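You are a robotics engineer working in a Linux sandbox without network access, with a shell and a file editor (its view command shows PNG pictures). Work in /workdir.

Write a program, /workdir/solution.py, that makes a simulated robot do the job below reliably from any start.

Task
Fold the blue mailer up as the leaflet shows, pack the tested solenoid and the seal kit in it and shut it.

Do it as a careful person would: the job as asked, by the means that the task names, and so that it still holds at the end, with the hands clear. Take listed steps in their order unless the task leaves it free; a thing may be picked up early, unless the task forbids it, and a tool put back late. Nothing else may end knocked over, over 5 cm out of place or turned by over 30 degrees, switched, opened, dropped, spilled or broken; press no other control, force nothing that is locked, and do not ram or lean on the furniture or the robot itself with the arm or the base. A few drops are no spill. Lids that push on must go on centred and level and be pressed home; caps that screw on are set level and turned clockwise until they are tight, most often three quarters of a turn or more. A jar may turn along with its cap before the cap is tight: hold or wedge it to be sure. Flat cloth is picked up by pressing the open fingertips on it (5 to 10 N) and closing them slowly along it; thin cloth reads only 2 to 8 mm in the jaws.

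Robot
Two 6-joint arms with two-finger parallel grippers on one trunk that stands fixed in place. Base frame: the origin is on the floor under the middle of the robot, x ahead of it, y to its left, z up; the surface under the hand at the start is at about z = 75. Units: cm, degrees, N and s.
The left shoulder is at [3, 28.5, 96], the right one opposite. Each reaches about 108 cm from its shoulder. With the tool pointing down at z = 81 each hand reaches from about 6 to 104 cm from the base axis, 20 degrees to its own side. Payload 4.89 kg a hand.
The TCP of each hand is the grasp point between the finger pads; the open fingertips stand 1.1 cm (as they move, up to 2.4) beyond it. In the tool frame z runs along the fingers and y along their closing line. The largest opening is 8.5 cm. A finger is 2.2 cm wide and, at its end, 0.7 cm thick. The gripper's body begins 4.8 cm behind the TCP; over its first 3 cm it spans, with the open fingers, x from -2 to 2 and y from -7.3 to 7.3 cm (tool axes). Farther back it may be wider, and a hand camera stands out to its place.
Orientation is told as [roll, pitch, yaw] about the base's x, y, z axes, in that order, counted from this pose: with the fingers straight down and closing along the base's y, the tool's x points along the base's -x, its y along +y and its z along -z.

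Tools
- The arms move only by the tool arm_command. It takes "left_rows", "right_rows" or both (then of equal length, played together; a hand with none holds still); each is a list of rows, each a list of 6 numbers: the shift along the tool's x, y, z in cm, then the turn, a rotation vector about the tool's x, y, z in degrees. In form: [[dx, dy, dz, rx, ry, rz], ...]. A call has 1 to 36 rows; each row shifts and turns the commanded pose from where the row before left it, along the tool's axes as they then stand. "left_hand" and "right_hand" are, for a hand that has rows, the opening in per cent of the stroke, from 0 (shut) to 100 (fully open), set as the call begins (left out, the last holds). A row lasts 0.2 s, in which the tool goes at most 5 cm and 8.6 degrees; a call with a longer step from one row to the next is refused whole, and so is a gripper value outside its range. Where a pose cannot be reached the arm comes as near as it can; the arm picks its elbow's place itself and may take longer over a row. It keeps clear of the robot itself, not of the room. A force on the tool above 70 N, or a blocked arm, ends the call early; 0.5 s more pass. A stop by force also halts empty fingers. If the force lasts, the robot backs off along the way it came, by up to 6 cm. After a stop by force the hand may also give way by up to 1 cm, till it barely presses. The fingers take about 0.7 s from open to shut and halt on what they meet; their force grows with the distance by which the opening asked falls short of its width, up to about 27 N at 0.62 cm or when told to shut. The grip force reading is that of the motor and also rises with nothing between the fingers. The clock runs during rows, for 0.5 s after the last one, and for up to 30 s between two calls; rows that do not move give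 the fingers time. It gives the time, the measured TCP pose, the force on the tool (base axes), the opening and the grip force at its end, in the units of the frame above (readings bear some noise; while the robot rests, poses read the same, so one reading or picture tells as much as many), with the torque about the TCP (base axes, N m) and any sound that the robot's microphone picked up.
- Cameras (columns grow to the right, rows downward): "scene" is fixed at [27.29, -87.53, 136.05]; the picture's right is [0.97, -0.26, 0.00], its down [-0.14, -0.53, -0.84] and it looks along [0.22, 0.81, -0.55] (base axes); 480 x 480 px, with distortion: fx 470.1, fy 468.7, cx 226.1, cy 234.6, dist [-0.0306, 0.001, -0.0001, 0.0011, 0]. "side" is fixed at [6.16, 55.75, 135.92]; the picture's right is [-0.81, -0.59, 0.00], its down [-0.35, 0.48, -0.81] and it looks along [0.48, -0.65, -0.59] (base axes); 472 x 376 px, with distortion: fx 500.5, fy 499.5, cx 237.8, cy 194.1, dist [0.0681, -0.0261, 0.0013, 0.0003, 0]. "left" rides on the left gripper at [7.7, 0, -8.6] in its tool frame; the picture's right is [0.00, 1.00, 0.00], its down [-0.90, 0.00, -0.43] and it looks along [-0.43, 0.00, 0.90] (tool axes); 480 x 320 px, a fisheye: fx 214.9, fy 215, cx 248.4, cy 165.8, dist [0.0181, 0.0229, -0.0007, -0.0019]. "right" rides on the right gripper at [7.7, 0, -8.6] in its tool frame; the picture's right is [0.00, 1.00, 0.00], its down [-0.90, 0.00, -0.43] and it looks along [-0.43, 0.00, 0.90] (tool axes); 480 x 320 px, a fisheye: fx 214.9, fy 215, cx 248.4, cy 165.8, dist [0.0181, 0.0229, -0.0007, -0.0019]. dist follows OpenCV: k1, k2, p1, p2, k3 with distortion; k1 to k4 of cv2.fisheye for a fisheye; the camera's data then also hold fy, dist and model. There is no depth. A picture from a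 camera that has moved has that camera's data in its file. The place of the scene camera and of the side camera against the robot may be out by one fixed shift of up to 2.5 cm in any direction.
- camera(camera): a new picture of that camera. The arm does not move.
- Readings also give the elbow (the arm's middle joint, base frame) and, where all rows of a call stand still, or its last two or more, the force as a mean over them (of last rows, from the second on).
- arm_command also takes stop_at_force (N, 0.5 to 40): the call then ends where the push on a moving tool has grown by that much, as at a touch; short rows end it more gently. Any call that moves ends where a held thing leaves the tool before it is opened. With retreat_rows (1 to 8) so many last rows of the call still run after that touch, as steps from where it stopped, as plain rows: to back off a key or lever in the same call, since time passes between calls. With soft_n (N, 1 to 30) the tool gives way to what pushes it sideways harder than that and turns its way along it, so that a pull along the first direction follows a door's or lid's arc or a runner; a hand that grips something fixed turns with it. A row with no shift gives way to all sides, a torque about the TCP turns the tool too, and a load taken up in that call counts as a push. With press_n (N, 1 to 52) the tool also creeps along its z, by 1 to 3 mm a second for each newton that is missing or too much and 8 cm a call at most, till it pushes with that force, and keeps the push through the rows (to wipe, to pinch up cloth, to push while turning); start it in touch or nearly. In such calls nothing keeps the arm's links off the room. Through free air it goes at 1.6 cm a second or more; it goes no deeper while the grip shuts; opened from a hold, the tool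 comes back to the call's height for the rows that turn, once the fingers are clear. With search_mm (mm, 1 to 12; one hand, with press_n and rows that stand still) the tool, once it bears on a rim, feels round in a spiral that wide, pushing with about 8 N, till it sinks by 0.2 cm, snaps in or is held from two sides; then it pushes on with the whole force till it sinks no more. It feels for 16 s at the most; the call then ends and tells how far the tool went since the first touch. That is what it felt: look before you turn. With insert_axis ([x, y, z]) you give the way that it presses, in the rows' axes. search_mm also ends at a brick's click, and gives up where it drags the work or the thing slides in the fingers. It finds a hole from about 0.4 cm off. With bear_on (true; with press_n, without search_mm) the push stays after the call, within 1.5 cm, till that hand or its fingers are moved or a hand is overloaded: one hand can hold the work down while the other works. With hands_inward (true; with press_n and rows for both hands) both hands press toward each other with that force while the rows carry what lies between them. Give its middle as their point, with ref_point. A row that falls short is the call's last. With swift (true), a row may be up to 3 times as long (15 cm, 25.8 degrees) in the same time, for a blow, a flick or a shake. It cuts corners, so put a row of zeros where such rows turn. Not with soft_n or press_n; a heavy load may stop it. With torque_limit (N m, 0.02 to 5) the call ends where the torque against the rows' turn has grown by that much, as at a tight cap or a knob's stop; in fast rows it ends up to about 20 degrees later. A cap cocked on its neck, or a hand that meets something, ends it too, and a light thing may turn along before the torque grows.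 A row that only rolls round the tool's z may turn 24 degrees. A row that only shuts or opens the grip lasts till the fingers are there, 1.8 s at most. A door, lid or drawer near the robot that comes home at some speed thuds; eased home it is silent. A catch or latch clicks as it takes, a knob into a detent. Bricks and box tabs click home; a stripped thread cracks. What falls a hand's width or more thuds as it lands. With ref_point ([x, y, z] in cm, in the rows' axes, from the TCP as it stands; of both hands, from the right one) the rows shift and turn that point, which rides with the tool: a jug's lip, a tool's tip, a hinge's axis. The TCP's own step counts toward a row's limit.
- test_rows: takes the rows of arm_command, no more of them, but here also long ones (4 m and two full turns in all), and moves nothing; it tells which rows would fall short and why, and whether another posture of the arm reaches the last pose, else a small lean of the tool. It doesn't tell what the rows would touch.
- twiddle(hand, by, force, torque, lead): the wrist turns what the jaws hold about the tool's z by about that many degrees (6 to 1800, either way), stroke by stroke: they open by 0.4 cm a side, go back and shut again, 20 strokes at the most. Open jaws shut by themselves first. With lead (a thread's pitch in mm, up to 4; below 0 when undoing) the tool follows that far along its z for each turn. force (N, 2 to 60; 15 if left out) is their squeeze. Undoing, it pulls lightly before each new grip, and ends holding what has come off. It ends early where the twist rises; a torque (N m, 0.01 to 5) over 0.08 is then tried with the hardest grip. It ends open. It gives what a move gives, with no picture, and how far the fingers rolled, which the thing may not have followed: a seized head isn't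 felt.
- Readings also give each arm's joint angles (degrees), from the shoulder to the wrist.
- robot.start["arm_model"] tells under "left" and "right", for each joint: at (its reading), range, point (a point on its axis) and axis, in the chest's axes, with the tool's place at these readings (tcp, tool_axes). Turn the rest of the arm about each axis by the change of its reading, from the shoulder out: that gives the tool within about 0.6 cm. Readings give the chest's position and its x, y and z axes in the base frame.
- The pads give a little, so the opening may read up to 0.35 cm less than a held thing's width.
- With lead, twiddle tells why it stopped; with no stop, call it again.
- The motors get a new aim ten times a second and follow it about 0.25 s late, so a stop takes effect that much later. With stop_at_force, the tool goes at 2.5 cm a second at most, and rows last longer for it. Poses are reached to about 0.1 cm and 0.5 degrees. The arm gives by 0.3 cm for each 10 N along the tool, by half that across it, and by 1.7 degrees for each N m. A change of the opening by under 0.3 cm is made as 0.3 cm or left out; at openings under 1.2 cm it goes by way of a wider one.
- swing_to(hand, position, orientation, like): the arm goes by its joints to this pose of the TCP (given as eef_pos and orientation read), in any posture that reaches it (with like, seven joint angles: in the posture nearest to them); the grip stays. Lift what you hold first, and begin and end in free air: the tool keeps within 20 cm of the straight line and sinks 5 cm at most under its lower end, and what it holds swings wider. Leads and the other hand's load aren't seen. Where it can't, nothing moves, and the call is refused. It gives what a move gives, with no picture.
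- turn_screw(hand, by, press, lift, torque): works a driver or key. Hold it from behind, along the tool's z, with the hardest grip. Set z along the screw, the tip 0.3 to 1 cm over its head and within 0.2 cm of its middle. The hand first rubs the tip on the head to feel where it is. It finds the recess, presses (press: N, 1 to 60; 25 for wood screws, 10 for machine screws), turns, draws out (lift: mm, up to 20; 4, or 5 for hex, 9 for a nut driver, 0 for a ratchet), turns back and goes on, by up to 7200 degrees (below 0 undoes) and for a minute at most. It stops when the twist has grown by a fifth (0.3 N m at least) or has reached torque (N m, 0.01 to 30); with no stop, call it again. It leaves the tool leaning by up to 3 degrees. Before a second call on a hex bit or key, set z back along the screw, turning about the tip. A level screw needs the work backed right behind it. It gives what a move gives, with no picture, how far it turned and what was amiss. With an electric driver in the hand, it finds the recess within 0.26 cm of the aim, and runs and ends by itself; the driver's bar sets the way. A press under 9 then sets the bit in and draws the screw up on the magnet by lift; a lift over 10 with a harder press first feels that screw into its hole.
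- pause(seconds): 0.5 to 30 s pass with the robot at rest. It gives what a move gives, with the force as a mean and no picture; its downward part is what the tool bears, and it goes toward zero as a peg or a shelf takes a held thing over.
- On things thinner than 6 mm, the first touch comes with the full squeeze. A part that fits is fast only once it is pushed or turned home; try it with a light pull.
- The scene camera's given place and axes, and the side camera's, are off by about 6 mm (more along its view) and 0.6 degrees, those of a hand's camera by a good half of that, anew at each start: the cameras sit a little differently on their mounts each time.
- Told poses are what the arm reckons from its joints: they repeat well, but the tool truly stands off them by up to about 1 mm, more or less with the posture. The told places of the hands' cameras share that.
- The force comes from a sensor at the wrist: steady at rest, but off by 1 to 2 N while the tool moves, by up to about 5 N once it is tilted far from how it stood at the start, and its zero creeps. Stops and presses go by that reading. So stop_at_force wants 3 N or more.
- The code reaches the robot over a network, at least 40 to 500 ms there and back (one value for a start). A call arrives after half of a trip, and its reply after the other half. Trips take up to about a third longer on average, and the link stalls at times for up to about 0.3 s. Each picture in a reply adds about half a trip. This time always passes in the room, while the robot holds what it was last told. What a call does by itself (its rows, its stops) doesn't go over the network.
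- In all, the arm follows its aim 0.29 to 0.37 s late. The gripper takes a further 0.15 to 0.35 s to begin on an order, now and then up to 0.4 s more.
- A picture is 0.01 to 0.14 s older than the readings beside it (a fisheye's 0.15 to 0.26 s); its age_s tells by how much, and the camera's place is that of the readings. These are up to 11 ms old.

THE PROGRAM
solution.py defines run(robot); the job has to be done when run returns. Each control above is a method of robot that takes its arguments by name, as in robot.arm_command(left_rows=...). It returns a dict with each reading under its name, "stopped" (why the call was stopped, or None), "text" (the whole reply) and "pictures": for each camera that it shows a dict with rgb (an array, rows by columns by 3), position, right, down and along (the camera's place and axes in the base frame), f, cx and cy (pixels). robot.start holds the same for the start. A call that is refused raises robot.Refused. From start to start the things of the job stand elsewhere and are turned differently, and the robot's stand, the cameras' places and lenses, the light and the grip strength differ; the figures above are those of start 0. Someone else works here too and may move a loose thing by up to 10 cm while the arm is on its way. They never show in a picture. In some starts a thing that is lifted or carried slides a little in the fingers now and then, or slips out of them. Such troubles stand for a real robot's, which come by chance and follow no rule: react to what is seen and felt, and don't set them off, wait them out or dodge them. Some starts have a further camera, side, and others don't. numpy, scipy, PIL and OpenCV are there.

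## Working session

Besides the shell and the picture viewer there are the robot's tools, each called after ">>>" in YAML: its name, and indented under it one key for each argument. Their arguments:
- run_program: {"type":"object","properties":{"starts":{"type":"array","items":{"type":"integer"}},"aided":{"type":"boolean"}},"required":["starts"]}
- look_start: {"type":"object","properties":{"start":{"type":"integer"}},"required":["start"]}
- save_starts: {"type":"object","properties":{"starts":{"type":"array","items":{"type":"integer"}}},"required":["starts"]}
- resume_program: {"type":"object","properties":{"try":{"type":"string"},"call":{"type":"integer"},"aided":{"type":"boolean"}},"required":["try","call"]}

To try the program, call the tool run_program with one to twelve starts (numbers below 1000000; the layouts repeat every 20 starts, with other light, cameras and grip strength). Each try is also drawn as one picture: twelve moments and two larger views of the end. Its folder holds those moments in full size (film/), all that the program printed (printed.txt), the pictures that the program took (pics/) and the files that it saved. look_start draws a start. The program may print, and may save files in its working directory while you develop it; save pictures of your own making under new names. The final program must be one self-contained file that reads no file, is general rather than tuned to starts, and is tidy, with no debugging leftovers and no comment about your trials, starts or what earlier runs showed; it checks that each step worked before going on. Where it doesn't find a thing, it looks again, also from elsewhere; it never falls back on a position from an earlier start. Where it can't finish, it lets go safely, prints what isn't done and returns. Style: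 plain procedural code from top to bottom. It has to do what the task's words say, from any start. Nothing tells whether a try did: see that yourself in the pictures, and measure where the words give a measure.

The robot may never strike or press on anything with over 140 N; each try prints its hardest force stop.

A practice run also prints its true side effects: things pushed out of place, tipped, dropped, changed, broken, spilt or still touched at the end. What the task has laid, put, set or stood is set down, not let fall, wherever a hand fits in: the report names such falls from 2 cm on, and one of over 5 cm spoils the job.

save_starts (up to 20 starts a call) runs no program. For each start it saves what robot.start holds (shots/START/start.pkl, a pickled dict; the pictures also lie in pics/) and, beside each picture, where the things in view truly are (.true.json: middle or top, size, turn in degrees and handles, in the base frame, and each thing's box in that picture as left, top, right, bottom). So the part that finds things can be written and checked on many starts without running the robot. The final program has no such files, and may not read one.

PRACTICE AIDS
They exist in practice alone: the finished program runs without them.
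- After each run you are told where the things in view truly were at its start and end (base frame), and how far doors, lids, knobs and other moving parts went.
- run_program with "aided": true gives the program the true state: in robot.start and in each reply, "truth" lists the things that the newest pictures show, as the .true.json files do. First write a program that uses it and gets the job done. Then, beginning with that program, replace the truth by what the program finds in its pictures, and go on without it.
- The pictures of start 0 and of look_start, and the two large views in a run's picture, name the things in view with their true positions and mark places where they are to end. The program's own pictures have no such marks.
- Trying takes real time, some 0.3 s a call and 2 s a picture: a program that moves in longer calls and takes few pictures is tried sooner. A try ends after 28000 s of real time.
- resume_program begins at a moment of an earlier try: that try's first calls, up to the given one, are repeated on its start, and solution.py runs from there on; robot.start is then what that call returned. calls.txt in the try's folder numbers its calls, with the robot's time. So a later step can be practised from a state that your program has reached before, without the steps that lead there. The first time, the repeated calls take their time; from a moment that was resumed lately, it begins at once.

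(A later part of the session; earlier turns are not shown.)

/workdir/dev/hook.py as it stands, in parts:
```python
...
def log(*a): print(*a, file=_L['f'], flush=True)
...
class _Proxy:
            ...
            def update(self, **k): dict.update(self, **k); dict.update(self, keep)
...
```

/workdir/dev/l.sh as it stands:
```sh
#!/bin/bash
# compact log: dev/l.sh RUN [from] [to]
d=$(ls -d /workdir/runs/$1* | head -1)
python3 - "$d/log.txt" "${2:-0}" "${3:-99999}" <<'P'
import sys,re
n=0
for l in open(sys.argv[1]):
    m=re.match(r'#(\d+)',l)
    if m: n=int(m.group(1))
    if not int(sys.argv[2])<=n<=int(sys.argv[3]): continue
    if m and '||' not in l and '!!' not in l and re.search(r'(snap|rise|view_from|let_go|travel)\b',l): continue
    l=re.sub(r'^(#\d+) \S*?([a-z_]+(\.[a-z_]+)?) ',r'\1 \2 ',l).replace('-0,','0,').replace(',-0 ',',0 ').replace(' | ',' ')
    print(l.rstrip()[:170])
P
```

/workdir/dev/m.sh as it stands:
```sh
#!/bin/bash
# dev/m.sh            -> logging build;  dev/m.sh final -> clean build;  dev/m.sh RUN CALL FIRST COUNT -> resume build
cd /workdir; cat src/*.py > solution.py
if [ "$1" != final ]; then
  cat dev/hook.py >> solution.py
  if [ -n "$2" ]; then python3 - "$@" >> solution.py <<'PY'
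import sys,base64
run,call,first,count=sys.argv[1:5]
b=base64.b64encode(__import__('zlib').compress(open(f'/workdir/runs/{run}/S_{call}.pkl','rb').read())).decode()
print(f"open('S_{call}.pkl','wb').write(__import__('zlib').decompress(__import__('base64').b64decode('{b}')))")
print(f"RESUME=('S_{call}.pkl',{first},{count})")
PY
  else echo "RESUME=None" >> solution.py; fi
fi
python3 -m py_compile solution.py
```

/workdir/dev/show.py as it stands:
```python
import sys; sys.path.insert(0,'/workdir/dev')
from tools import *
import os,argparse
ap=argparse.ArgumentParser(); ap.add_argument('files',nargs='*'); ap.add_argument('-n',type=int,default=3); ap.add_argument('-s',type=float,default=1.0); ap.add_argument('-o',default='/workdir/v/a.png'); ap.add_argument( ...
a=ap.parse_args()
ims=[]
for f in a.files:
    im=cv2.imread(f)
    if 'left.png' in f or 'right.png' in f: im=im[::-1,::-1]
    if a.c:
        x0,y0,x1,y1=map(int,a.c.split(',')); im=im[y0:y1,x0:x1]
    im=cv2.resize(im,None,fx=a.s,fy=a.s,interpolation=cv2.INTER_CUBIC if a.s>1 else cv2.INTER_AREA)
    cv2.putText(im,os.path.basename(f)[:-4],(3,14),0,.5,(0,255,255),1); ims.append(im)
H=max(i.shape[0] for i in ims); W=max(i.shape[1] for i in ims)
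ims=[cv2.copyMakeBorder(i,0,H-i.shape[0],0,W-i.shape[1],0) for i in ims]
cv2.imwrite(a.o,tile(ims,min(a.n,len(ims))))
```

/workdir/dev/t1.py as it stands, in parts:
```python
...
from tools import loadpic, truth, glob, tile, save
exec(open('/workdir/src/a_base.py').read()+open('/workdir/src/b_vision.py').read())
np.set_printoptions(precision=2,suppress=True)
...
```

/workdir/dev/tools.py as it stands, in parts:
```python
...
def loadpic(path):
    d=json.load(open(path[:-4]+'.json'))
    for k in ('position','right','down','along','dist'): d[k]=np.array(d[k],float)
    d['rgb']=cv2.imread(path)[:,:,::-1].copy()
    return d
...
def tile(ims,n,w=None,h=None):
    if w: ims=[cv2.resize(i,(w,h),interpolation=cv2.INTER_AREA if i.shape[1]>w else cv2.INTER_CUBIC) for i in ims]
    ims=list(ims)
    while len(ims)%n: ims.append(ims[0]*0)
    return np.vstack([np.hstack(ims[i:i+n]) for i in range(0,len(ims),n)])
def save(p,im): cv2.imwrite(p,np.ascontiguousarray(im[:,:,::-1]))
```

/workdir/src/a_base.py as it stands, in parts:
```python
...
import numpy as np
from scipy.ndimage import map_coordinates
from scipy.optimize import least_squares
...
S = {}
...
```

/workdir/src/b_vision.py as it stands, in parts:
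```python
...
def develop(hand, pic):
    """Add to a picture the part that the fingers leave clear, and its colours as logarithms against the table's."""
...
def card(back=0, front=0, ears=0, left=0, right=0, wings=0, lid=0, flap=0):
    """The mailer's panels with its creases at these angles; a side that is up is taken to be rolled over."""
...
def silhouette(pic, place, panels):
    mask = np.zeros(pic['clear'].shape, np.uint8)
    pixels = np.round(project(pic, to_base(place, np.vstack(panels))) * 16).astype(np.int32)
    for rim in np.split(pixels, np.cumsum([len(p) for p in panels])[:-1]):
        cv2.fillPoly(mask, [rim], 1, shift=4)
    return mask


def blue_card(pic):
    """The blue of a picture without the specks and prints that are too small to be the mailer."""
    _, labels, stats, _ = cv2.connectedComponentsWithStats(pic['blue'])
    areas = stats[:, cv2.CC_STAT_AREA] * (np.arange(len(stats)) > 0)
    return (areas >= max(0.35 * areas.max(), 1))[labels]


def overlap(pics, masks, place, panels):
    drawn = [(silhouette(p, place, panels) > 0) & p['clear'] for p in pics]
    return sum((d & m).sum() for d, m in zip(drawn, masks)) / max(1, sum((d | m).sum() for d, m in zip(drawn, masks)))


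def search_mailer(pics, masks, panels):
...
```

```bash
cd /workdir; dev/l.sh 048 | grep "||\|!!\|@@\|==\|press\|feel"
```

```text
== fold the ears in 157
#158 clasp.rise r 18.9,5.3,30.6 F0,0,0 || LBE=-37 LFE=-37 RBE=-37 RFE=-40 TF=4 box[52.2,-2.7,75.1]-91 kit[69.0,-28.6,75.9]-180 sol[61.8,29.5,76.2]-90
#159 hold_front.clasp r 6.9,-5.7,12.0 F0,-1,0 w5.51 || BW=85 FW=94
#161 clasp.grip r 3.8,-5.7,3.6 F0,-1,1 w0.29 || FW=90
#162 ears.hold_front r 3.8,-5.6,3.6 F-1,-1,2 w0.29 || box[50.1,-3.0,75.2]-90
#164 ears.fold_in l -5.2,4.0,1.1 F-1,-1,1 || LBE=168
#165 ears.fold_in l -10.7,2.1,1.7 F0,-1,1 || LBE=88
#168 ears.fold_in l -5.2,-3.8,1.1 F0,1,1 || LFE=172
#169 ears.fold_in l -10.7,-2.1,1.7 F0,-1,1 || LFE=91
#173 clasp.approach l -3.7,-5.6,3.5 F0,0,1 w5.51 || BW=83
#179 ears.fold_in r 5.3,4.0,1.0 F1,-2,2 || BW=86 RBE=169
#180 ears.fold_in r 10.8,2.1,1.7 F-2,-4,2 || RBE=90
#183 ears.fold_in r 5.3,-3.8,1.1 F0,0,0 || RFE=172
#184 ears.fold_in r 10.7,-2.0,1.7 F-2,-4,2 || RFE=91
  @@ mailer [ 50.26  -2.82 -89.81] err [0.16 0.08 0.19] mech [-0.1   0.15  0.  ] {'back': 86} 0.947
== roll the side walls 193
#204 sides.side_wall l -4.5,-5.6,4.4 F1,-1,1 w0.29 || LOW=8 box[50.4,-2.7,76.7]-90t9
#206 sides.side_wall l -3.8,-5.7,3.5 F-1,0,1 w0.29 || LOW=1 RIW=5 ROW=11 RWT=6 box[50.2,-3.0,75.2]-90
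#207 sides.side_wall r 16.0,-1.5,8.2 F-1,-5,1 || ROW=50
#208 sides.side_wall r 6.5,-1.5,8.7 F2,-1,3 || RIW=13 ROW=90 RWT=46
#209 sides.side_wall r 7.1,-1.5,8.5 F0,-1,3 w1.51 || RWT=49
#210 sides.side_wall r 7.9,-1.6,8.2 F0,-2,3 w2.99 || RIW=10
#212 sides.side_wall r 8.0,-1.5,6.4 F1,-1,2 w4.39 || RWT=84
#213 sides.side_wall r 7.3,-1.5,2.8 F0,0,2 w4.45 || RIW=36 RWT=99
#214 sides.side_wall r 8.2,-1.5,1.6 F0,1,2 w3.43 || RIW=58
#215 sides.side_wall r 8.6,-1.5,1.7 F1,0,0 w2.65 !!STOP stopped in row 4 (right hand): the held thing left the tool; the commanded  || RIW=81 RWT=84
#217 sides.side_wall r 8.9,-1.6,1.8 F1,0,1 w1.92 || RIW=100 RWT=72
#218 sides.side_wall r 9.2,-1.6,1.8 F-2,1,1 w1.27 || RIW=107
#219 sides.side_wall r 9.2,-1.6,1.7 F0,1,10 w1.27 !!HEARD click, click || RIW=101 RWT=80
#224 side_wall.feel r 9.0,0.1,7.2 F1,1,2 touch
#225 side_wall.press r 8.9,0.1,7.0 F0,-3,33 || RIW=86 RWT=94
#228 sides.side_wall r 21.0,0.1,13.7 F0,0,1 || BW=88
#238 sides.side_wall r 4.4,-5.7,4.4 F0,-2,1 w0.29 || box[50.2,-3.1,76.6]-90t9
#240 sides.side_wall r 3.7,-5.7,3.6 F0,-2,1 w0.29 || LIW=5 LOW=11 LWT=6 box[50.2,-2.9,75.2]-90
#241 sides.side_wall l -16.0,-1.6,8.3 F-1,-1,0 || LOW=48
#242 sides.side_wall l -6.5,-1.5,8.9 F-2,0,2 || LIW=12 LOW=90 LWT=42
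#243 sides.side_wall l -7.2,-1.6,8.7 F1,0,2 w1.51 || LWT=45
#246 sides.side_wall l -8.0,-1.6,6.5 F0,-1,2 w4.39 || LWT=82
#247 sides.side_wall l -7.3,-1.6,2.8 F1,0,2 w4.45 || LIW=37 LWT=99
#248 sides.side_wall l -8.2,-1.6,1.6 F2,0,1 w3.43 || LIW=58
#249 sides.side_wall l -8.6,-1.6,1.7 F2,1,0 w2.6 !!STOP stopped in row 4 (left hand): the held thing left the tool; the commanded p || LIW=85 LWT=82
#251 sides.side_wall l -8.9,-1.6,1.8 F4,0,1 w2.0 || LIW=97 LWT=74
#252 sides.side_wall l -9.2,-1.6,1.9 F3,-1,1 w1.2 || LIW=109 LWT=71
#253 sides.side_wall l -9.1,-1.5,1.5 F3,0,7 w1.2 !!HEARD click, click || LIW=100 LWT=80
#258 side_wall.feel l -9.0,0.0,7.1 F0,1,1 touch
#259 side_wall.press l -8.9,0.0,7.0 F-2,-4,30 || LIW=88 LWT=92
  @@ mailer [ 50.45  -2.85 -89.58] err [0.25 0.05 0.42] mech [0.06 0.08 0.19] {} 0.932
== pack the seal kit 270
  @@ seal kit 0.88 [  69.1  -28.8 -180. ]
#275 pick.grip r 26.0,18.7,0.1 F1,0,0 w4.68 || kit[69.0,-28.8,75.9]180
#276 pack.pick r 25.9,18.7,3.1 F1,0,0 w4.68 || kit[69.0,-28.8,78.9]180
#277 pack.carry r 2.1,0.6,8.4 F1,0,0 w4.68 || kit[50.8,-5.0,84.2]-180
#278 pack.set_down r 2.0,0.6,1.6 F0,0,1 w4.68 || kit[50.8,-5.0,77.3]-180
#279 set_down.feel r 2.1,0.5,0.5 F1,0,1 w4.68 touch || kit[50.7,-5.0,76.2]-180
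  @@ mailer [ 50.43  -2.85 -89.5 ] err [0.23 0.05 0.5 ] mech [0.25 0.05 0.42] {} 0.806
== pack the solenoid 287
  @@ solenoid 0.72 [62.45 29.6   0.  ]
#293 pack.pick l -32.4,12.5,3.4 F0,0,-1 w2.39 || sol[61.8,29.6,79.2]-90
#294 pack.carry l -3.3,0.4,8.7 F-1,0,-1 w2.39 || sol[50.0,0.5,84.5]-89
#295 pack.set_down l -3.4,0.4,1.8 F-1,0,0 w2.39 || sol[50.0,0.5,77.5]-89
#296 set_down.feel l -3.4,0.4,0.7 F0,0,1 w2.39 touch || sol[50.0,0.5,76.5]-89
  @@ mailer [ 50.38  -2.69 -89.82] err [0.18 0.01 0.18] mech [ 0.23 -0.15  0.5 ] {} 0.734
  @@ mailer [ 50.35  -2.68 -89.8 ] err [0.15 0.02 0.2 ] mech [ 0.23 -0.15  0.5 ] {} 0.656
  !!SETBACK the mailer does not look as it should
```

```bash
cd /workdir; ls runs/048_start14/pics/*.png | tail -12 | xargs -n1 basename | tr '\n' ' '; cat > dev/t3.py <<'E'
import sys,time,pickle; sys.path.insert(0,'/workdir/dev')
from tools import loadpic, truth, glob, tile, save
exec(''.join(open(f'/workdir/src/{n}.py').read() for n in ('a_base','b_vision','c_motion','d_table')))
run,pk=sys.argv[1:3]
S.update(pickle.load(open(f'/workdir/runs/{run}/S_{pk}.pkl','rb')))
ims=[]
for n in sys.argv[3:]:
    f=glob.glob(f'/workdir/runs/{run}/pics/{n}_*.png')[0]
    p=develop('left' if 'left' in f else 'right',loadpic(f))
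    im=cv2.resize(p['rgb'],None,fx=1.5,fy=1.5,interpolation=cv2.INTER_CUBIC)
    for m,c in ((blue_card(p),(255,255,0)),(silhouette(p,S['box'],card(**S['folds'])),(255,0,0))):
        m=cv2.resize(m.astype(np.uint8),None,fx=1.5,fy=1.5,interpolation=cv2.INTER_NEAREST)
        cv2.drawContours(im,cv2.findContours(m,cv2.RETR_LIST,cv2.CHAIN_APPROX_NONE)[0],-1,c,1)
    ims.append(im[::-1,::-1][100:])
save('/workdir/v/a.png',tile(ims,2))
E
python3 dev/t3.py 048_start14 287 $(ls runs/048_start14/pics/*.png | tail -6 | head -4 | xargs -n1 basename | cut -d_ -f1)
```

```text
318_left.png 319_right.png 321_right.png 336_left.png 337_right.png 339_left.png 354_left.png 355_right.png 357_left.png 358_right.png 360_left.png 361_right.png 
```

View /workdir/v/a.png

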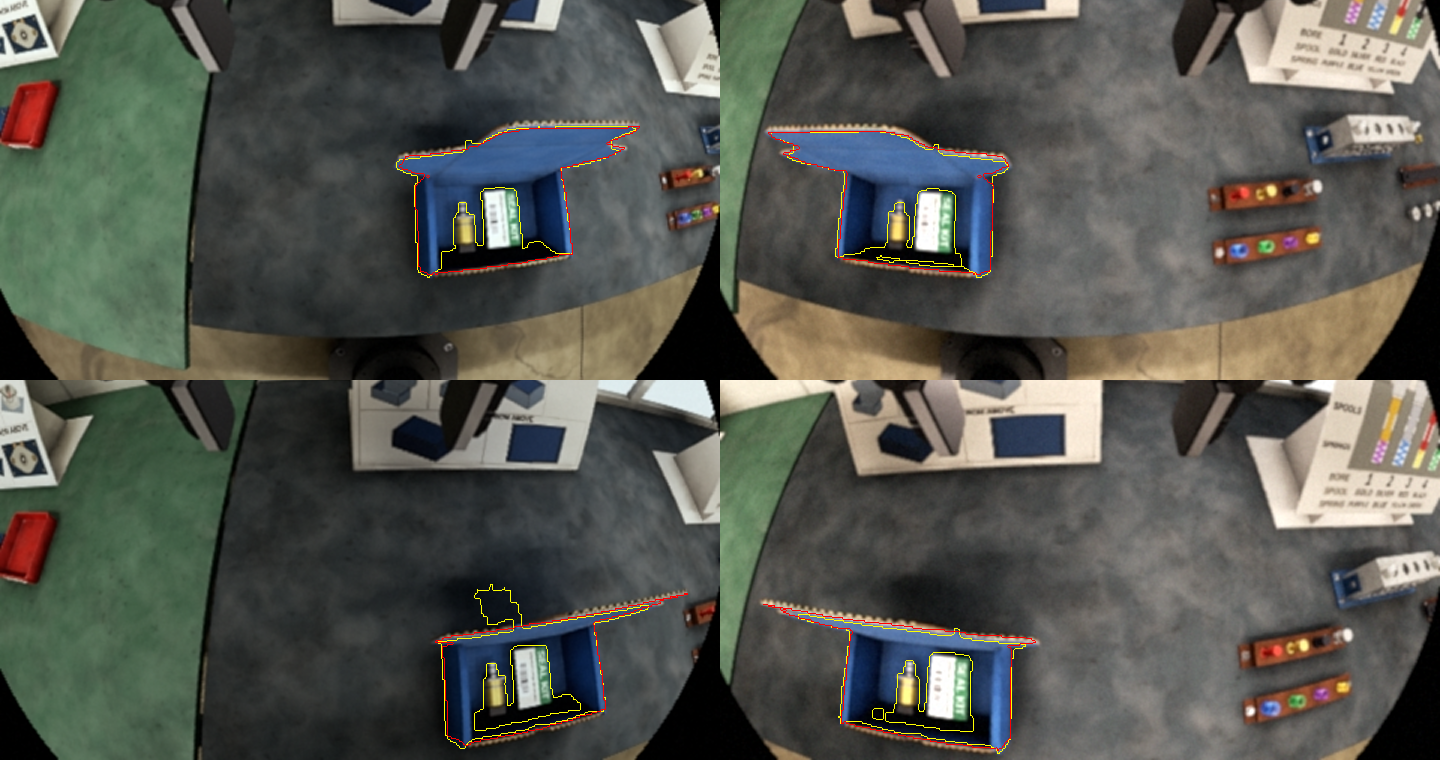

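```bash
cd /workdir; python3 - <<'E'
p='src/b_vision.py'; s=open(p).read()
a=s.index("def blue_card(pic):"); b=s.index("def overlap(")
s=s[:a]+'''def blue_card(pic):
    """The mailer in a picture: the large blue parts, with the deep shade and whatever else they enclose."""
    _, labels, stats, _ = cv2.connectedComponentsWithStats(pic['blue'])
    areas = stats[:, cv2.CC_STAT_AREA] * (np.arange(len(stats)) > 0)
    mask = (areas >= max(0.35 * areas.max(), 1))[labels].astype(np.uint8)
    if mask.any():
        hull = cv2.fillConvexPoly(np.zeros_like(mask), cv2.convexHull(cv2.findNonZero(mask)), 1)
        mask = cv2.morphologyEx(mask | hull & (pic['tone'].mean(2) < -0.85), cv2.MORPH_CLOSE, np.ones((5, 5), np.uint8))
    return binary_fill_holes(mask) & pic['clear']


'''+s[b:]
open(p,'w').write(s)
p='src/a_base.py'; s=open(p).read()
s=s.replace("import map_coordinates","import binary_fill_holes, map_coordinates")
open(p,'w').write(s)
E
python3 dev/t3.py 048_start14 287 354 355 357 358; dev/m.sh 048_start14 287 8 3
```

```text
(no output)
```

>>> resume_program:
  try: "048_start14"
  call: 287
  aided: true

```text
start 14: the program ran to its end; ended at 843 s after 68 calls; force stops 0; side effects: none; picture: runs/049_start14/film.png
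truly, at the start (base frame, cm): blue mailer middle [53.2, -4.6, 75.1], turned -94.0 degrees; tested solenoid middle [44.4, 29.2, 76.2], turned -102.0 degrees; blue mailer inside top [53.6, -4.6, 75.3], turned -94.0 degrees; seal kit middle [63.7, -27.4, 75.9], turned 180.0 degrees; red spool middle [53.5, -45.1, 77.6], turned -90.0 degrees; gold spool middle [53.5, -49.7, 77.5], turned -90.0 degrees; blue mailer left inner wall middle [54.5, 15.1, 75.1], turned to 0.0 degrees (shut 90.0, open 0.0); black spool middle [53.5, -54.3, 77.4], turned -90.0 degrees; blue mailer left wall top middle [54.3, 11.5, 75.1], turned to 0.0 degrees (shut 90.0, open 0.0); blue mailer left outer wall middle [54.0, 8.0, 75.1], turned to -0.0 degrees (shut 90.0, open 0.0); blue spring middle [46.0, -45.1, 76.7], turned -90.0 degrees; blue mailer left front ear middle [45.2, 7.4, 75.1], turned to -0.0 degrees (shut 90.0, open 0.0); blue mailer right inner wall middle [52.0, -24.3, 75.1], turned to 0.0 degrees (shut 90.0, open 0.0); blue mailer left back ear middle [62.7, 6.3, 75.1], turned to 0.0 degrees (shut 90.0, open 0.0); silver spool middle [53.5, -58.9, 77.3], turned -90.0 degrees; green spring middle [46.0, -49.7, 76.6], turned -90.0 degrees
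truly, at the end (base frame, cm): blue mailer middle [50.8, -2.8, 75.1], turned -89.0 degrees; tested solenoid middle [50.7, 0.5, 76.5], turned -88.0 degrees; seal kit middle [51.3, -5.0, 76.2], turned -179.0 degrees; blue mailer right wall top middle [50.9, -11.9, 81.6], turned to 92.9 degrees (shut 90.0, open 0.0); blue mailer left wall top middle [50.7, 6.2, 81.6], turned to 91.5 degrees (shut 90.0, open 0.0); blue mailer right lid wing middle [51.1, -11.0, 79.0], turned to 90.3 degrees (shut 90.0, open 0.0); blue mailer left lid wing middle [50.9, 5.3, 79.0], turned to 90.3 degrees (shut 90.0, open 0.0); blue mailer right back ear middle [54.0, -11.8, 78.2], turned to 89.5 degrees (shut 90.0, open 0.0); blue mailer right outer wall middle [50.9, -12.2, 78.4], turned to 89.6 degrees (shut 90.0, open 0.0); blue mailer left outer wall middle [50.7, 6.5, 78.4], turned to 89.6 degrees (shut 90.0, open 0.0); blue mailer right inner wall middle [50.9, -11.5, 78.4], turned to 86.5 degrees (shut 90.0, open 0.0); blue mailer left inner wall middle [50.7, 5.8, 78.4], turned to 87.9 degrees (shut 90.0, open 0.0); blue mailer right front ear middle [47.8, -11.9, 78.3], turned to 89.5 degrees (shut 90.0, open 0.0); blue mailer left front ear middle [47.5, 6.1, 78.3], turned to 89.6 degrees (shut 90.0, open 0.0); blue mailer lid middle [50.9, -2.8, 81.4], turned to 91.4 degrees (shut 90.0, open 0.0); blue mailer back wall middle [56.4, -2.8, 78.4], turned to 91.0 degrees (shut 90.0, open 0.0)
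truly, parts that move: blue mailer left inner wall turns from 90 (shut) to 0 (open) degrees: 0 at the start, 0 to 109.2 on the way, 87.9 at the end; blue mailer left wall top turns from 90 (shut) to 0 (open) degrees: 0 at the start, 0 to 99.4 on the way, 91.5 at the end; blue mailer left outer wall turns from 90 (shut) to 0 (open) degrees: -0 at the start, -0 to 90.4 on the way, 89.6 at the end; blue mailer left front ear turns from 90 (shut) to 0 (open) degrees: -0 at the start, -36.7 to 171.6 on the way, 89.6 at the end; blue mailer right inner wall turns from 90 (shut) to 0 (open) degrees: 0 at the start, 0 to 107 on the way, 86.5 at the end; blue mailer left back ear turns from 90 (shut) to 0 (open) degrees: 0 at the start, -37.1 to 167.8 on the way, 89.5 at the end; blue mailer right lid wing turns from 90 (shut) to 0 (open) degrees: 0.1 at the start, 0 to 171.3 on the way, 90.3 at the end; blue mailer tuck flap turns from 90 (shut) to 0 (open) degrees: 3.5 at the start, 0.1 to 119.8 on the way, 88.2 at the end
The mailer is folded, packed and shut.
```

```bash
cd /workdir; dev/l.sh 049 297
```

```text
#297 set_down.grip l -3.4,0.5,0.8 F0,-1,0 w3.2 || RFE=90
#298 pack.set_down l -3.4,0.5,3.7 F0,0,0 w3.2
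#300 pack l -25.4,0.5,11.6 F0,0,0 w3.2
  @@ mailer [ 50.48  -2.75 -89.63] err [ 0.28 -0.05  0.37] mech [ 0.23 -0.15  0.5 ] {} 0.937
== fold the lid wings 304
#306 wings.clasp l -6.8,5.7,29.5 F-1,-1,1 w5.51
#307 clasp.approach l -3.7,5.7,20.9 F0,0,0 w5.51
#308 clasp.grip l -3.7,5.7,20.9 F0,0,1 w0.29
#309 wings.fold_in r 12.1,11.7,13.0 F-1,-5,2
#310 wings.fold_in r 4.3,3.9,13.1 F0,-2,2 || RLW=171
#311 wings.fold_in r 9.9,1.9,13.0 F-2,-5,2 || RLW=90 TF=1
#312 wings.fold_in r 20.9,2.0,22.0 F-1,-4,2
#314 wings.clasp r 6.9,5.7,29.6 F0,-2,0 w5.51 || box[50.5,-2.8,75.1]-89
#315 clasp.approach r 3.8,5.7,21.0 F0,-2,1 w5.51 || kit[51.0,-4.9,76.2]-179
#316 clasp.grip r 3.8,5.7,21.0 F0,-2,1 w0.29
#317 release.grip l -3.7,5.7,20.9 F0,0,1 w2.99
#318 clasp.release l -7.2,5.6,31.0 F0,0,0 w2.99
#319 clasp.release l -21.1,5.6,33.0 F1,0,1 w2.99
#320 wings.fold_in l -12.4,11.8,12.9 F0,-1,2
#321 wings.fold_in l -4.4,3.9,13.1 F-1,-1,0 || LLW=171
#322 wings.fold_in l -10.0,2.0,13.1 F0,-1,1 || LLW=90
#323 wings.fold_in l -21.0,2.1,21.9 F0,-1,1
#324 release.grip r 3.8,5.7,21.0 F0,-1,1 w2.99
#325 wings.release r 7.3,5.7,31.0 F0,-2,1 w2.99
#326 wings.release r 21.3,5.7,32.9 F-1,-1,1 w2.99
  @@ mailer [ 50.98  -2.74 -89.24] err [ 0.48  0.06 -0.24] mech [-0.02  0.05 -0.63] {} 0.923
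== shut the lid 330
#332 shut.clasp r 6.9,5.7,29.5 F0,-2,1 w5.51
#333 clasp.approach r 3.8,5.7,21.0 F-1,-1,0 w5.51
#334 clasp.grip r 3.8,5.7,20.8 F-1,-2,1 w0.29
#335 shut l -19.7,-0.0,14.0 F0,0,1 w7.05 || sol[50.5,0.6,76.5]-89
#336 shut.approach l -9.7,-0.1,6.7 F0,0,1 w7.05
#337 shut.bear l -9.6,-0.1,5.8 F0,-1,2 w7.05 touch
#338 bear.press l -9.6,0.0,5.7 F-1,-3,23 w7.12
#339 shut.through r 3.9,3.3,20.1 F-1,-2,6 w0.29 || TF=42 box[50.8,-2.8,75.1]-89 kit[51.3,-5.0,76.2]-179
#340 shut.grip r 3.8,3.4,20.0 F0,-2,4 w4.47 || TF=39
#341 shut r 5.9,-0.6,25.0 F0,-2,3 w4.47
#342 shut r 2.1,7.0,27.9 F0,-1,0 w4.47
#343 shut.through r 2.0,-1.5,10.1 F0,-3,8 w4.6 || LID=48 TF=120
#344 shut.through r 2.0,-2.5,7.9 F0,3,4 w4.63 || LID=67 TF=116
#345 shut.through r 2.0,-3.2,8.3 F1,1,3 w4.52 !!STOP stopped in row 7 (right hand): the held thing left the tool; the commanded  || LID=72 TF=103
#346 shut.through r 2.0,-3.4,7.0 F0,-1,4 w4.52 || LID=91 TF=88
#348 shut.let_go l -9.6,-0.0,6.6 F0,0,0 w6.92 !!STOP stopped in row 6 (left hand): the held thing left the tool; the commanded p
  @@ mailer [ 51.22  -2.82 -89.35] err [ 0.42 -0.02 -0.35] mech [ 0.18  0.06 -0.24] {'lid': 89} 0.959
```

```bash
cd /workdir; cat > dev/s.sh <<'E'
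#!/bin/bash
# summary of runs: dev/s.sh 050
python3 - "$@" <<'P'
import sys,re,glob
for d in sorted(glob.glob(f'/workdir/runs/{sys.argv[1]}*')):
    L=open(d+'/log.txt').read().splitlines()
    print('#####',d.split('/')[-1],open(d+'/printed.txt').read().strip()[-200:].replace('\n',' / '))
    steps=[l.split()[-1] for l in L if l.startswith('==')]
    errs=[m.group(1).split() for l in L for m in [re.search(r'@@ mailer.*? err \[(.*?)\]',l)] if m]
    fits=[l.split()[-1][1:4] for l in L if '@@ mailer' in l]
    print(' steps',' '.join(steps),'| fits',' '.join(fits))
    if errs: print(' err',' '.join('/'.join('%.1f'%float(x) for x in e) for e in errs).replace('0.','.').replace('-.0','0').replace('.0','0'))
    st={}
    for l in L:
        for k,v in re.findall(r'([A-Z]{2,3})=(-?\d+)',l): st[k]=v
        m=re.search(r'F(-?\d+),(-?\d+),(-?\d+)',l)
        big=m and max(abs(int(x)) for x in m.groups())>12 and not re.search(r'press|overfold',l)
        if '!!' in l and 'held thing' not in l and 'click' not in l or big or ('held thing' in l and re.search('carry|pick',l)): print('  ',l[:190])
    print(' end',' '.join(f'{k}{v}' for k,v in st.items()),'clicks',sum(l.count('click') for l in L))
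P
E
chmod +x dev/s.sh; dev/m.sh
```

```text
(no output)
```

>>> run_program:
  starts: [0,2,3,17]
  aided: true

```text
start 0: the program ran to its end; ended at 888 s after 354 calls; force stops 0; side effects: none; picture: runs/050_start0/film.png
truly, at the start (base frame, cm): blue mailer middle [42.8, -8.4, 75.1], turned -82.0 degrees; tested solenoid middle [38.9, 21.1, 76.2], turned 161.0 degrees; blue mailer inside top [43.2, -8.4, 75.3], turned -82.0 degrees; seal kit middle [40.5, -40.0, 75.9], turned -38.0 degrees; blue mailer left lid wing middle [58.8, 4.6, 75.1], turned to 0.0 degrees (shut 90.0, open 0.0); blue mailer left back ear middle [49.8, 4.2, 75.1], turned to 0.0 degrees (shut 90.0, open 0.0); red spool middle [48.5, -55.1, 77.6], turned -90.0 degrees; gold spool middle [48.5, -59.7, 77.5], turned -90.0 degrees; blue mailer left inner wall middle [40.0, 11.1, 75.1], turned to 0.0 degrees (shut 90.0, open 0.0); blue mailer lid middle [60.3, -5.9, 75.1], turned to -0.0 degrees (shut 90.0, open 0.0); blue mailer tuck flap middle [68.6, -4.7, 75.1], turned to -0.0 degrees (shut 90.0, open 0.0); blue mailer left wall top middle [40.5, 7.6, 75.1], turned to 0.0 degrees (shut 90.0, open 0.0); black spool middle [48.5, -64.3, 77.4], turned -90.0 degrees; blue mailer left outer wall middle [41.0, 4.0, 75.1], turned to -0.0 degrees (shut 90.0, open 0.0); blue mailer back wall middle [51.6, -7.2, 75.1], turned to -0.0 degrees (shut 90.0, open 0.0); blue spring middle [41.0, -55.1, 76.7], turned -90.0 degrees
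truly, at the end (base frame, cm): blue mailer middle [51.3, -7.1, 75.1], turned -91.0 degrees; tested solenoid middle [52.0, -3.8, 76.5], turned -90.0 degrees; blue mailer inside top [51.7, -7.1, 75.3], turned -91.0 degrees; seal kit middle [52.3, -9.2, 76.2], turned -1.0 degrees; blue mailer right wall top middle [51.1, -16.1, 81.6], turned to 93.1 degrees (shut 90.0, open 0.0); blue mailer left wall top middle [51.4, 1.9, 81.6], turned to 94.0 degrees (shut 90.0, open 0.0); blue mailer right lid wing middle [51.2, -15.2, 79.0], turned to 91.7 degrees (shut 90.0, open 0.0); blue mailer right back ear middle [54.2, -16.2, 78.2], turned to 89.5 degrees (shut 90.0, open 0.0); blue mailer left lid wing middle [51.5, 1.1, 79.0], turned to 89.9 degrees (shut 90.0, open 0.0); blue mailer right outer wall middle [51.1, -16.4, 78.4], turned to 89.6 degrees (shut 90.0, open 0.0); blue mailer left back ear middle [54.5, 1.9, 78.2], turned to 89.5 degrees (shut 90.0, open 0.0); blue mailer left outer wall middle [51.4, 2.3, 78.4], turned to 89.6 degrees (shut 90.0, open 0.0); blue mailer right inner wall middle [51.1, -15.7, 78.4], turned to 86.3 degrees (shut 90.0, open 0.0); blue mailer left inner wall middle [51.4, 1.5, 78.4], turned to 85.4 degrees (shut 90.0, open 0.0); blue mailer right front ear middle [47.9, -16.1, 78.3], turned to 89.5 degrees (shut 90.0, open 0.0); blue mailer left front ear middle [48.2, 2.0, 78.3], turned to 89.6 degrees (shut 90.0, open 0.0)
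truly, parts that move: blue mailer left lid wing turns from 90 (shut) to 0 (open) degrees: 0 at the start, 0 to 169.7 on the way, 89.9 at the end; blue mailer left back ear turns from 90 (shut) to 0 (open) degrees: 0 at the start, -78.5 to 166.6 on the way, 89.5 at the end; blue mailer left inner wall turns from 90 (shut) to 0 (open) degrees: 0 at the start, 0 to 99.6 on the way, 85.4 at the end; blue mailer lid turns from 90 (shut) to 0 (open) degrees: -0 at the start, -2.8 to 91.3 on the way, 91.3 at the end; blue mailer tuck flap turns from 90 (shut) to 0 (open) degrees: -0 at the start, -16.1 to 119.1 on the way, 88.3 at the end; blue mailer left wall top turns from 90 (shut) to 0 (open) degrees: 0 at the start, 0 to 99.5 on the way, 94 at the end; blue mailer left outer wall turns from 90 (shut) to 0 (open) degrees: -0 at the start, -0 to 90.4 on the way, 89.6 at the end; blue mailer back wall turns from 90 (shut) to 0 (open) degrees: -0 at the start, -0 to 163.2 on the way, 91.1 at the end
The mailer is folded, packed and shut.

start 2: the program ran to its end; ended at 297 s after 129 calls; force stops 1, the hardest at 70 N; side effects: post box is still touched; picture: runs/050_start2/film.png
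truly, at the start (base frame, cm): blue mailer middle [42.0, 6.9, 75.1], turned -91.0 degrees; tested solenoid middle [53.3, 23.4, 76.2], turned -97.0 degrees; blue mailer inside top [42.4, 6.9, 75.3], turned -91.0 degrees; seal kit middle [46.3, -26.9, 75.9], turned 48.0 degrees; red spool middle [43.5, -40.1, 77.6], turned -90.0 degrees; blue mailer left inner wall middle [42.5, 26.6, 75.1], turned to 0.0 degrees (shut 90.0, open 0.0); blue mailer left lid wing middle [59.9, 17.1, 75.1], turned to 0.0 degrees (shut 90.0, open 0.0); blue mailer left back ear middle [51.1, 18.2, 75.1], turned to 0.0 degrees (shut 90.0, open 0.0); blue mailer left wall top middle [42.4, 23.1, 75.1], turned to 0.0 degrees (shut 90.0, open 0.0); gold spool middle [43.5, -44.7, 77.5], turned -90.0 degrees; blue mailer right lid wing middle [59.5, -4.1, 75.1], turned to 0.0 degrees (shut 90.0, open 0.0); blue mailer left outer wall middle [42.3, 19.5, 75.1], turned to -0.0 degrees (shut 90.0, open 0.0); blue mailer right inner wall middle [41.6, -12.8, 75.1], turned to 0.0 degrees (shut 90.0, open 0.0); blue mailer right back ear middle [50.6, -4.8, 75.1], turned to 0.0 degrees (shut 90.0, open 0.0); black spool middle [43.5, -49.3, 77.4], turned -90.0 degrees; blue spring middle [36.0, -40.1, 76.7], turned -90.0 degrees
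truly, at the end (base frame, cm): blue mailer middle [50.5, 2.0, 75.1], turned -90.0 degrees; tested solenoid middle [62.6, 33.0, 76.2], turned -90.0 degrees; blue mailer inside top [50.9, 2.0, 75.3], turned -90.0 degrees; seal kit middle [35.6, -30.0, 75.9], turned 0.0 degrees; blue mailer back wall middle [56.3, 2.0, 78.4], turned to 86.9 degrees (shut 90.0, open 0.0); blue mailer front wall middle [41.6, 2.1, 75.2], turned to 0.0 degrees (shut 90.0, open 0.0); blue mailer left front ear middle [41.8, 13.6, 75.2], turned to 0.2 degrees (shut 90.0, open 0.0); blue mailer lid middle [56.7, 2.0, 87.1], turned to 0.6 degrees (shut 90.0, open 0.0); blue mailer right back ear middle [57.7, -9.0, 78.2], turned to -38.4 degrees (shut 90.0, open 0.0); blue mailer right outer wall middle [50.4, -10.6, 75.2], turned to 0.6 degrees (shut 90.0, open 0.0); blue mailer right lid wing middle [56.6, -8.6, 87.1], turned to 0.1 degrees (shut 90.0, open 0.0); blue mailer left back ear middle [57.9, 12.9, 78.2], turned to -38.4 degrees (shut 90.0, open 0.0); blue mailer right front ear middle [41.6, -9.4, 75.2], turned to 0.3 degrees (shut 90.0, open 0.0); blue mailer right wall top middle [50.3, -14.2, 75.2], turned to -0.5 degrees (shut 90.0, open 0.0); blue mailer left outer wall middle [50.6, 14.6, 75.2], turned to 0.2 degrees (shut 90.0, open 0.0); blue mailer left lid wing middle [56.8, 12.6, 87.1], turned to 0.1 degrees (shut 90.0, open 0.0)
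truly, parts that move: blue mailer left inner wall turns from 90 (shut) to 0 (open) degrees: 0 at the start, 0 to 0 on the way, 0 at the end; blue mailer left lid wing turns from 90 (shut) to 0 (open) degrees: 0 at the start, 0 to 0.1 on the way, 0.1 at the end; blue mailer left back ear turns from 90 (shut) to 0 (open) degrees: 0 at the start, -78.5 to 0.1 on the way, -38.4 at the end; blue mailer left wall top turns from 90 (shut) to 0 (open) degrees: 0 at the start, 0 to 0.2 on the way, 0.2 at the end; blue mailer right lid wing turns from 90 (shut) to 0 (open) degrees: 0 at the start, 0 to 0.1 on the way, 0.1 at the end; blue mailer left outer wall turns from 90 (shut) to 0 (open) degrees: -0 at the start, -0 to 0.2 on the way, 0.2 at the end; blue mailer right inner wall turns from 90 (shut) to 0 (open) degrees: 0 at the start, 0 to 0.7 on the way, 0.5 at the end; blue mailer right back ear turns from 90 (shut) to 0 (open) degrees: 0 at the start, -78.5 to 0.1 on the way, -38.4 at the end
Could not fold the front wall up: stopped in row 3 (right hand): the force on the tool passed its limit at 70 N (the readings are from after the stop); the commanded pose is now the measured one

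start 3: the program ran to its end; ended at 131 s after 60 calls; force stops 0; side effects: post box is still touched; picture: runs/050_start3/film.png
truly, at the start (base frame, cm): blue mailer middle [65.9, 3.9, 75.1], turned -140.0 degrees; tested solenoid middle [52.8, 23.9, 76.2], turned -43.0 degrees; blue mailer inside top [66.1, 3.6, 75.3], turned -140.0 degrees; seal kit middle [53.2, -21.0, 75.9], turned 94.0 degrees; blue mailer right lid wing middle [68.9, -16.5, 75.1], turned to 0.0 degrees (shut 90.0, open 0.0); blue mailer left front ear middle [69.1, 18.0, 75.1], turned to -0.0 degrees (shut 90.0, open 0.0); red spool middle [63.5, -40.1, 77.6], turned -90.0 degrees; blue mailer tuck flap middle [82.4, -16.2, 75.1], turned to -0.0 degrees (shut 90.0, open 0.0); blue mailer right back ear middle [62.6, -10.2, 75.1], turned to 0.0 degrees (shut 90.0, open 0.0); blue mailer lid middle [77.1, -9.7, 75.1], turned to -0.0 degrees (shut 90.0, open 0.0); gold spool middle [63.5, -44.7, 77.5], turned -90.0 degrees; blue spring middle [56.0, -40.1, 76.7], turned -90.0 degrees; blue mailer front wall middle [60.2, 10.7, 75.1], turned to 0.0 degrees (shut 90.0, open 0.0); blue mailer left wall top middle [78.3, 14.2, 75.1], turned to 0.0 degrees (shut 90.0, open 0.0); blue mailer left inner wall middle [81.1, 16.5, 75.1], turned to 0.0 degrees (shut 90.0, open 0.0); blue mailer left outer wall middle [75.6, 11.9, 75.1], turned to -0.0 degrees (shut 90.0, open 0.0)
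truly, at the end (base frame, cm): blue mailer middle [53.2, 2.0, 75.1], turned -90.0 degrees; tested solenoid middle [71.3, 34.5, 76.2], turned -89.0 degrees; blue mailer inside top [53.6, 2.0, 75.3], turned -90.0 degrees; seal kit middle [66.2, -30.0, 75.9], turned 0.0 degrees; blue mailer front wall middle [44.3, 2.0, 75.2], turned to 0.0 degrees (shut 90.0, open 0.0); blue mailer back wall middle [62.1, 2.0, 75.1], turned to -0.0 degrees (shut 90.0, open 0.0); blue mailer right outer wall middle [53.2, -10.6, 75.1], turned to 0.0 degrees (shut 90.0, open 0.0); blue mailer right front ear middle [44.4, -9.5, 75.2], turned to 0.0 degrees (shut 90.0, open 0.0); blue mailer right back ear middle [61.9, -9.5, 75.2], turned to 0.3 degrees (shut 90.0, open 0.0); blue mailer left outer wall middle [53.2, 14.6, 75.2], turned to 0.1 degrees (shut 90.0, open 0.0); blue mailer right wall top middle [53.2, -14.2, 75.2], turned to 0.1 degrees (shut 90.0, open 0.0); blue mailer left front ear middle [44.5, 13.5, 75.2], turned to 0.1 degrees (shut 90.0, open 0.0); blue mailer left back ear middle [62.0, 13.5, 75.2], turned to 0.1 degrees (shut 90.0, open 0.0); blue mailer right inner wall middle [53.1, -17.7, 75.2], turned to 0.0 degrees (shut 90.0, open 0.0); blue mailer left wall top middle [53.2, 18.2, 75.2], turned to 0.1 degrees (shut 90.0, open 0.0); blue mailer lid middle [70.8, 1.9, 75.2], turned to 0.1 degrees (shut 90.0, open 0.0)
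truly, parts that move: blue mailer right lid wing turns from 90 (shut) to 0 (open) degrees: 0 at the start, 0 to 0 on the way, 0 at the end; blue mailer left front ear turns from 90 (shut) to 0 (open) degrees: -0 at the start, -0.1 to 0.1 on the way, 0.1 at the end; blue mailer tuck flap turns from 90 (shut) to 0 (open) degrees: -0 at the start, -0 to -0 on the way, -0 at the end; blue mailer right back ear turns from 90 (shut) to 0 (open) degrees: 0 at the start, 0 to 0.3 on the way, 0.3 at the end; blue mailer lid turns from 90 (shut) to 0 (open) degrees: -0 at the start, -0 to 0.1 on the way, 0.1 at the end; blue mailer front wall turns from 90 (shut) to 0 (open) degrees: 0 at the start, 0 to 0 on the way, 0 at the end; blue mailer left wall top turns from 90 (shut) to 0 (open) degrees: 0 at the start, 0 to 0.1 on the way, 0.1 at the end; blue mailer left inner wall turns from 90 (shut) to 0 (open) degrees: 0 at the start, 0 to 0 on the way, 0 at the end
Could not fold the back wall up: the left hand could not get where it was sent

start 17: the program ran to its end; ended at 39 s after 22 calls; force stops 0; side effects: tested solenoid was let fall 3 cm into its place; picture: runs/050_start17/film.png
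truly, at the start (base frame, cm): blue mailer middle [56.6, -12.9, 75.1], turned 68.0 degrees; tested solenoid middle [43.9, 19.9, 76.2], turned -11.0 degrees; blue mailer inside top [56.2, -12.8, 75.3], turned 68.0 degrees; seal kit middle [33.1, -44.6, 75.9], turned 66.0 degrees; blue mailer right inner wall middle [63.9, 5.4, 75.1], turned to 0.0 degrees (shut 90.0, open 0.0); blue mailer right wall top middle [62.6, 2.1, 75.1], turned to 0.0 degrees (shut 90.0, open 0.0); blue mailer right outer wall middle [61.2, -1.2, 75.1], turned to -0.0 degrees (shut 90.0, open 0.0); blue mailer right front ear middle [69.0, -5.5, 75.1], turned to -0.0 degrees (shut 90.0, open 0.0); blue mailer right back ear middle [52.7, 1.0, 75.1], turned to 0.0 degrees (shut 90.0, open 0.0); blue mailer right lid wing middle [44.1, 3.5, 75.1], turned to 0.0 degrees (shut 90.0, open 0.0); leaflet middle [82.8, -15.9, 88.3], turned -94.0 degrees; blue mailer front wall middle [64.8, -16.2, 75.1], turned to 0.0 degrees (shut 90.0, open 0.0); blue mailer back wall middle [48.3, -9.6, 75.1], turned to -0.0 degrees (shut 90.0, open 0.0); blue mailer left front ear middle [60.5, -26.8, 75.1], turned to -0.0 degrees (shut 90.0, open 0.0); blue mailer left inner wall middle [49.3, -31.2, 75.1], turned to 0.0 degrees (shut 90.0, open 0.0); red spool middle [43.5, -55.1, 77.6], turned -90.0 degrees
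truly, at the end (base frame, cm): blue mailer middle [56.6, -12.9, 75.1], turned 68.0 degrees; tested solenoid middle [58.0, 18.7, 76.2], turned 177.0 degrees; blue mailer inside top [56.2, -12.8, 75.3], turned 68.0 degrees; seal kit middle [33.1, -44.6, 75.9], turned 66.0 degrees; blue mailer right inner wall middle [63.9, 5.4, 75.1], turned to 0.0 degrees (shut 90.0, open 0.0); blue mailer right wall top middle [62.6, 2.1, 75.1], turned to 0.0 degrees (shut 90.0, open 0.0); blue mailer right back ear middle [52.7, 1.0, 75.1], turned to 0.0 degrees (shut 90.0, open 0.0); blue mailer right outer wall middle [61.2, -1.2, 75.1], turned to -0.0 degrees (shut 90.0, open 0.0); blue mailer right lid wing middle [44.1, 3.5, 75.1], turned to 0.0 degrees (shut 90.0, open 0.0); blue mailer right front ear middle [69.0, -5.5, 75.1], turned to -0.0 degrees (shut 90.0, open 0.0); blue mailer back wall middle [48.3, -9.6, 75.1], turned to -0.0 degrees (shut 90.0, open 0.0); blue mailer left front ear middle [60.5, -26.8, 75.1], turned to -0.0 degrees (shut 90.0, open 0.0); blue mailer lid middle [40.2, -6.4, 75.1], turned to -0.0 degrees (shut 90.0, open 0.0); blue mailer left outer wall middle [51.9, -24.6, 75.1], turned to -0.0 degrees (shut 90.0, open 0.0); leaflet middle [82.8, -15.9, 88.3], turned -94.0 degrees; blue mailer left wall top middle [50.6, -28.0, 75.1], turned to 0.0 degrees (shut 90.0, open 0.0)
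truly, parts that move: blue mailer right inner wall turns from 90 (shut) to 0 (open) degrees: 0 at the start, 0 to 0 on the way, 0 at the end; blue mailer right wall top turns from 90 (shut) to 0 (open) degrees: 0 at the start, 0 to 0 on the way, 0 at the end; blue mailer right outer wall turns from 90 (shut) to 0 (open) degrees: -0 at the start, -0 to -0 on the way, -0 at the end; blue mailer right front ear turns from 90 (shut) to 0 (open) degrees: -0 at the start, -0 to -0 on the way, -0 at the end; blue mailer right back ear turns from 90 (shut) to 0 (open) degrees: 0 at the start, 0 to 0 on the way, 0 at the end; blue mailer right lid wing turns from 90 (shut) to 0 (open) degrees: 0 at the start, 0 to 0 on the way, 0 at the end; blue mailer front wall turns from 90 (shut) to 0 (open) degrees: 0 at the start, 0 to 0 on the way, 0 at the end; blue mailer back wall turns from 90 (shut) to 0 (open) degrees: -0 at the start, -0 to -0 on the way, -0 at the end
Could not line up the blank: stopped in row 12 (left hand): the held thing left the tool; the commanded pose is now the measured one
```

```bash
cd /workdir; dev/s.sh 050
```

```text
##### 050_start0 The mailer is folded, packed and shut.
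 steps 0 10 54 104 117 156 192 269 286 303 329 | fits .96 .95 .96 .95 .91 .93 .85 .87 .83 .84 .84 .92 .95
 err -.1/0/.3 .2/0/.4 0/.2/.2 -.1/.2/-.1 0/.2/.1 0/.3/-.2 0/.1/-.2 0/.1/-.1 .9/.1/.7 1.1/.1/-.1 10/.3/-1.2 .2/.2/.5 .3/.1/-.1
 end LID91 TF88 BW90 LBE89 RBE90 FW90 LFE91 RFE92 LOW90 RIW86 ROW90 RWT94 LIW86 LWT94 RLW92 LLW90 clicks 4
##### 050_start17 Could not line up the blank: stopped in row 12 (left hand): the held thing left the tool; the commanded pose is now the measured one
 steps 0 10 | fits .96 .96 .96
 err .1/.1/.6 0/.1/.1 -.1/0/.3
   #22 line_up.make_room.carry | l 31.4,7.5,3.5 F-0,0,-1 !!STOP stopped in row 12 (left hand): the held thing left the tool; the commanded  || sol[58.0,18.7,76.2]177t90
 end  clicks 0
##### 050_start2 Could not fold the front wall up: stopped in row 3 (right hand): the force on the tool passed its limit at 70 N (the readings are from after the stop); the commanded pose is now the measured one
 steps 0 11 55 105 118 | fits .96 .95 .96 .96 .88 .94
 err -.1/-.2/-.3 .1/-.1/.4 -.1/-.1/-.2 -.2/-.1/-.3 0/-.1/0 -.1/0/.3
   #129 front_wall.pry.press | l -2.6,-12.9,0.0 F1,-0,-0 !!STOP stopped in row 3 (right hand): the force on the tool passed its limit at 70 || box[50.5,2.0,75.2]-90
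     !!SETBACK stopped in row 3 (right hand): the force on the tool passed its limit at 70 N (the readings are from after the stop); the commanded pose is now the measured one
 end LID2 TF6 BW87 LBE-38 RBE-38 clicks 0
##### 050_start3 Could not fold the back wall up: the left hand could not get where it was sent
 steps 0 11 55 | fits .94 .95 .96 .96
 err -.5/.1/-.7 -.4/-.1/-.1 -.2/.1/-.7 -.2/.1/-.2
     !!SETBACK the left hand could not get where it was sent
 end  clicks 0
```

```bash
cd /workdir; dev/l.sh 050_start2 119; grep -A3 "back wall up" runs/050_start3/log.txt | head -1; tail -3 runs/050_start3/log.txt; dev/l.sh 050_start17 14; dev/l.sh 050_start0 255 330 | grep "@@\|box\["; python3 dev/show.py -n 2 -s 1.0 runs/050_start2/film/1[01]*.png
```

```text
#121 hold.approach r 1.0,2.6,1.3 F1,-1,1
#122 hold.bear r 1.0,2.6,0.6 F0,-1,3 touch
#123 bear.press r 1.0,2.6,0.5 F4,-5,31
#125 pry.approach l -2.5,-14.0,0.8 F1,-1,0
#126 pry.feel l -2.4,-14.1,0.0 F1,0,0 touch
#127 front_wall.pry l -2.5,-13.9,0.1 F0,0,0
#128 pry.feel l -2.5,-13.1,0.1 F1,0,0 touch
#129 pry.press l -2.6,-12.9,0.0 F1,0,0 !!STOP stopped in row 3 (right hand): the force on the tool passed its limit at 70 || box[50.5,2.0,75.2]-90
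  !!SETBACK stopped in row 3 (right hand): the force on the tool passed its limit at 70 N (the readings are from after the stop); the commanded pose is now the measured o
== fold the back wall up 55
#59 back_wall.hold.bear.press | r 2.0,-0.7,-0.9 F4,-4,32
#60 back_wall.pry.travel | l -1.8,28.2,30.5 F-1,0,-1
  !!SETBACK the left hand could not get where it was sent
  @@ mailer [ 56.47 -12.86  68.26] err [-0.13  0.04  0.26] mech [-0.04  0.02  0.35] {} 0.967
#16 make_room.pick l 26.0,23.9,10.2 F0,0,0
  @@ solenoid 0.67 [43.9 19.8 78. ]
#18 make_room.pick l 25.5,23.7,5.1 F0,0,1 w5.62
#19 pick.approach l 25.5,23.7,0.5 F0,0,0 w5.62
#20 pick.grip l 25.5,23.7,0.5 F0,0,0 w2.41
#21 make_room.pick l 25.5,23.8,3.5 F0,0,-1 w2.41 || sol[43.9,19.9,79.1]-12
#22 make_room.carry l 31.4,7.5,3.5 F0,0,-1 !!STOP stopped in row 12 (left hand): the held thing left the tool; the commanded  || sol[58.0,18.7,76.2]177t90
  !!SETBACK stopped in row 12 (left hand): the held thing left the tool; the commanded pose is now the measured one
  @@ mailer [ 51.    -7.01 -89.3 ] err [0.9  0.09 0.7 ] mech [ 0.01  0.01 -0.1 ] {} 0.833
  @@ seal kit 0.88 [ 57.95 -51.9    0.  ]
  @@ mailer [ 51.15  -6.96 -90.14] err [ 1.05  0.14 -0.14] mech [0.9  0.09 0.7 ] {} 0.840
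  @@ solenoid 0.75 [68.6  18.95 -2.  ]
  @@ mailer [ 51.07  -6.82 -91.23] err [ 0.97  0.28 -1.23] mech [ 1.05  0.14 -0.14] {} 0.845
#307 clasp.grip l -3.7,5.7,20.9 F0,0,1 w0.27 || LID=-3 box[50.3,-6.9,75.2]-92 kit[51.4,-8.9,76.2]-2
#308 wings.fold_in r 12.2,11.7,12.9 F1,0,2 || TF=2 box[50.6,-6.9,75.1]-92 kit[51.7,-8.9,76.2]-2 sol[51.5,-3.5,76.5]-90
#309 wings.fold_in r 4.4,4.0,13.0 F1,-2,2 || RLW=172 box[50.9,-6.9,75.1]-91 kit[52.0,-9.0,76.2]-1 sol[51.8,-3.6,76.5]-90
#320 wings.fold_in l -4.4,4.1,13.1 F1,-1,-1 || LLW=170 box[51.3,-6.8,75.2]-92 kit[52.4,-8.9,76.2]-2 sol[52.1,-3.5,76.5]-91
  @@ mailer [ 51.55  -6.73 -91.54] err [0.25 0.17 0.46] mech [-0.23  0.08  0.77] {} 0.920
```

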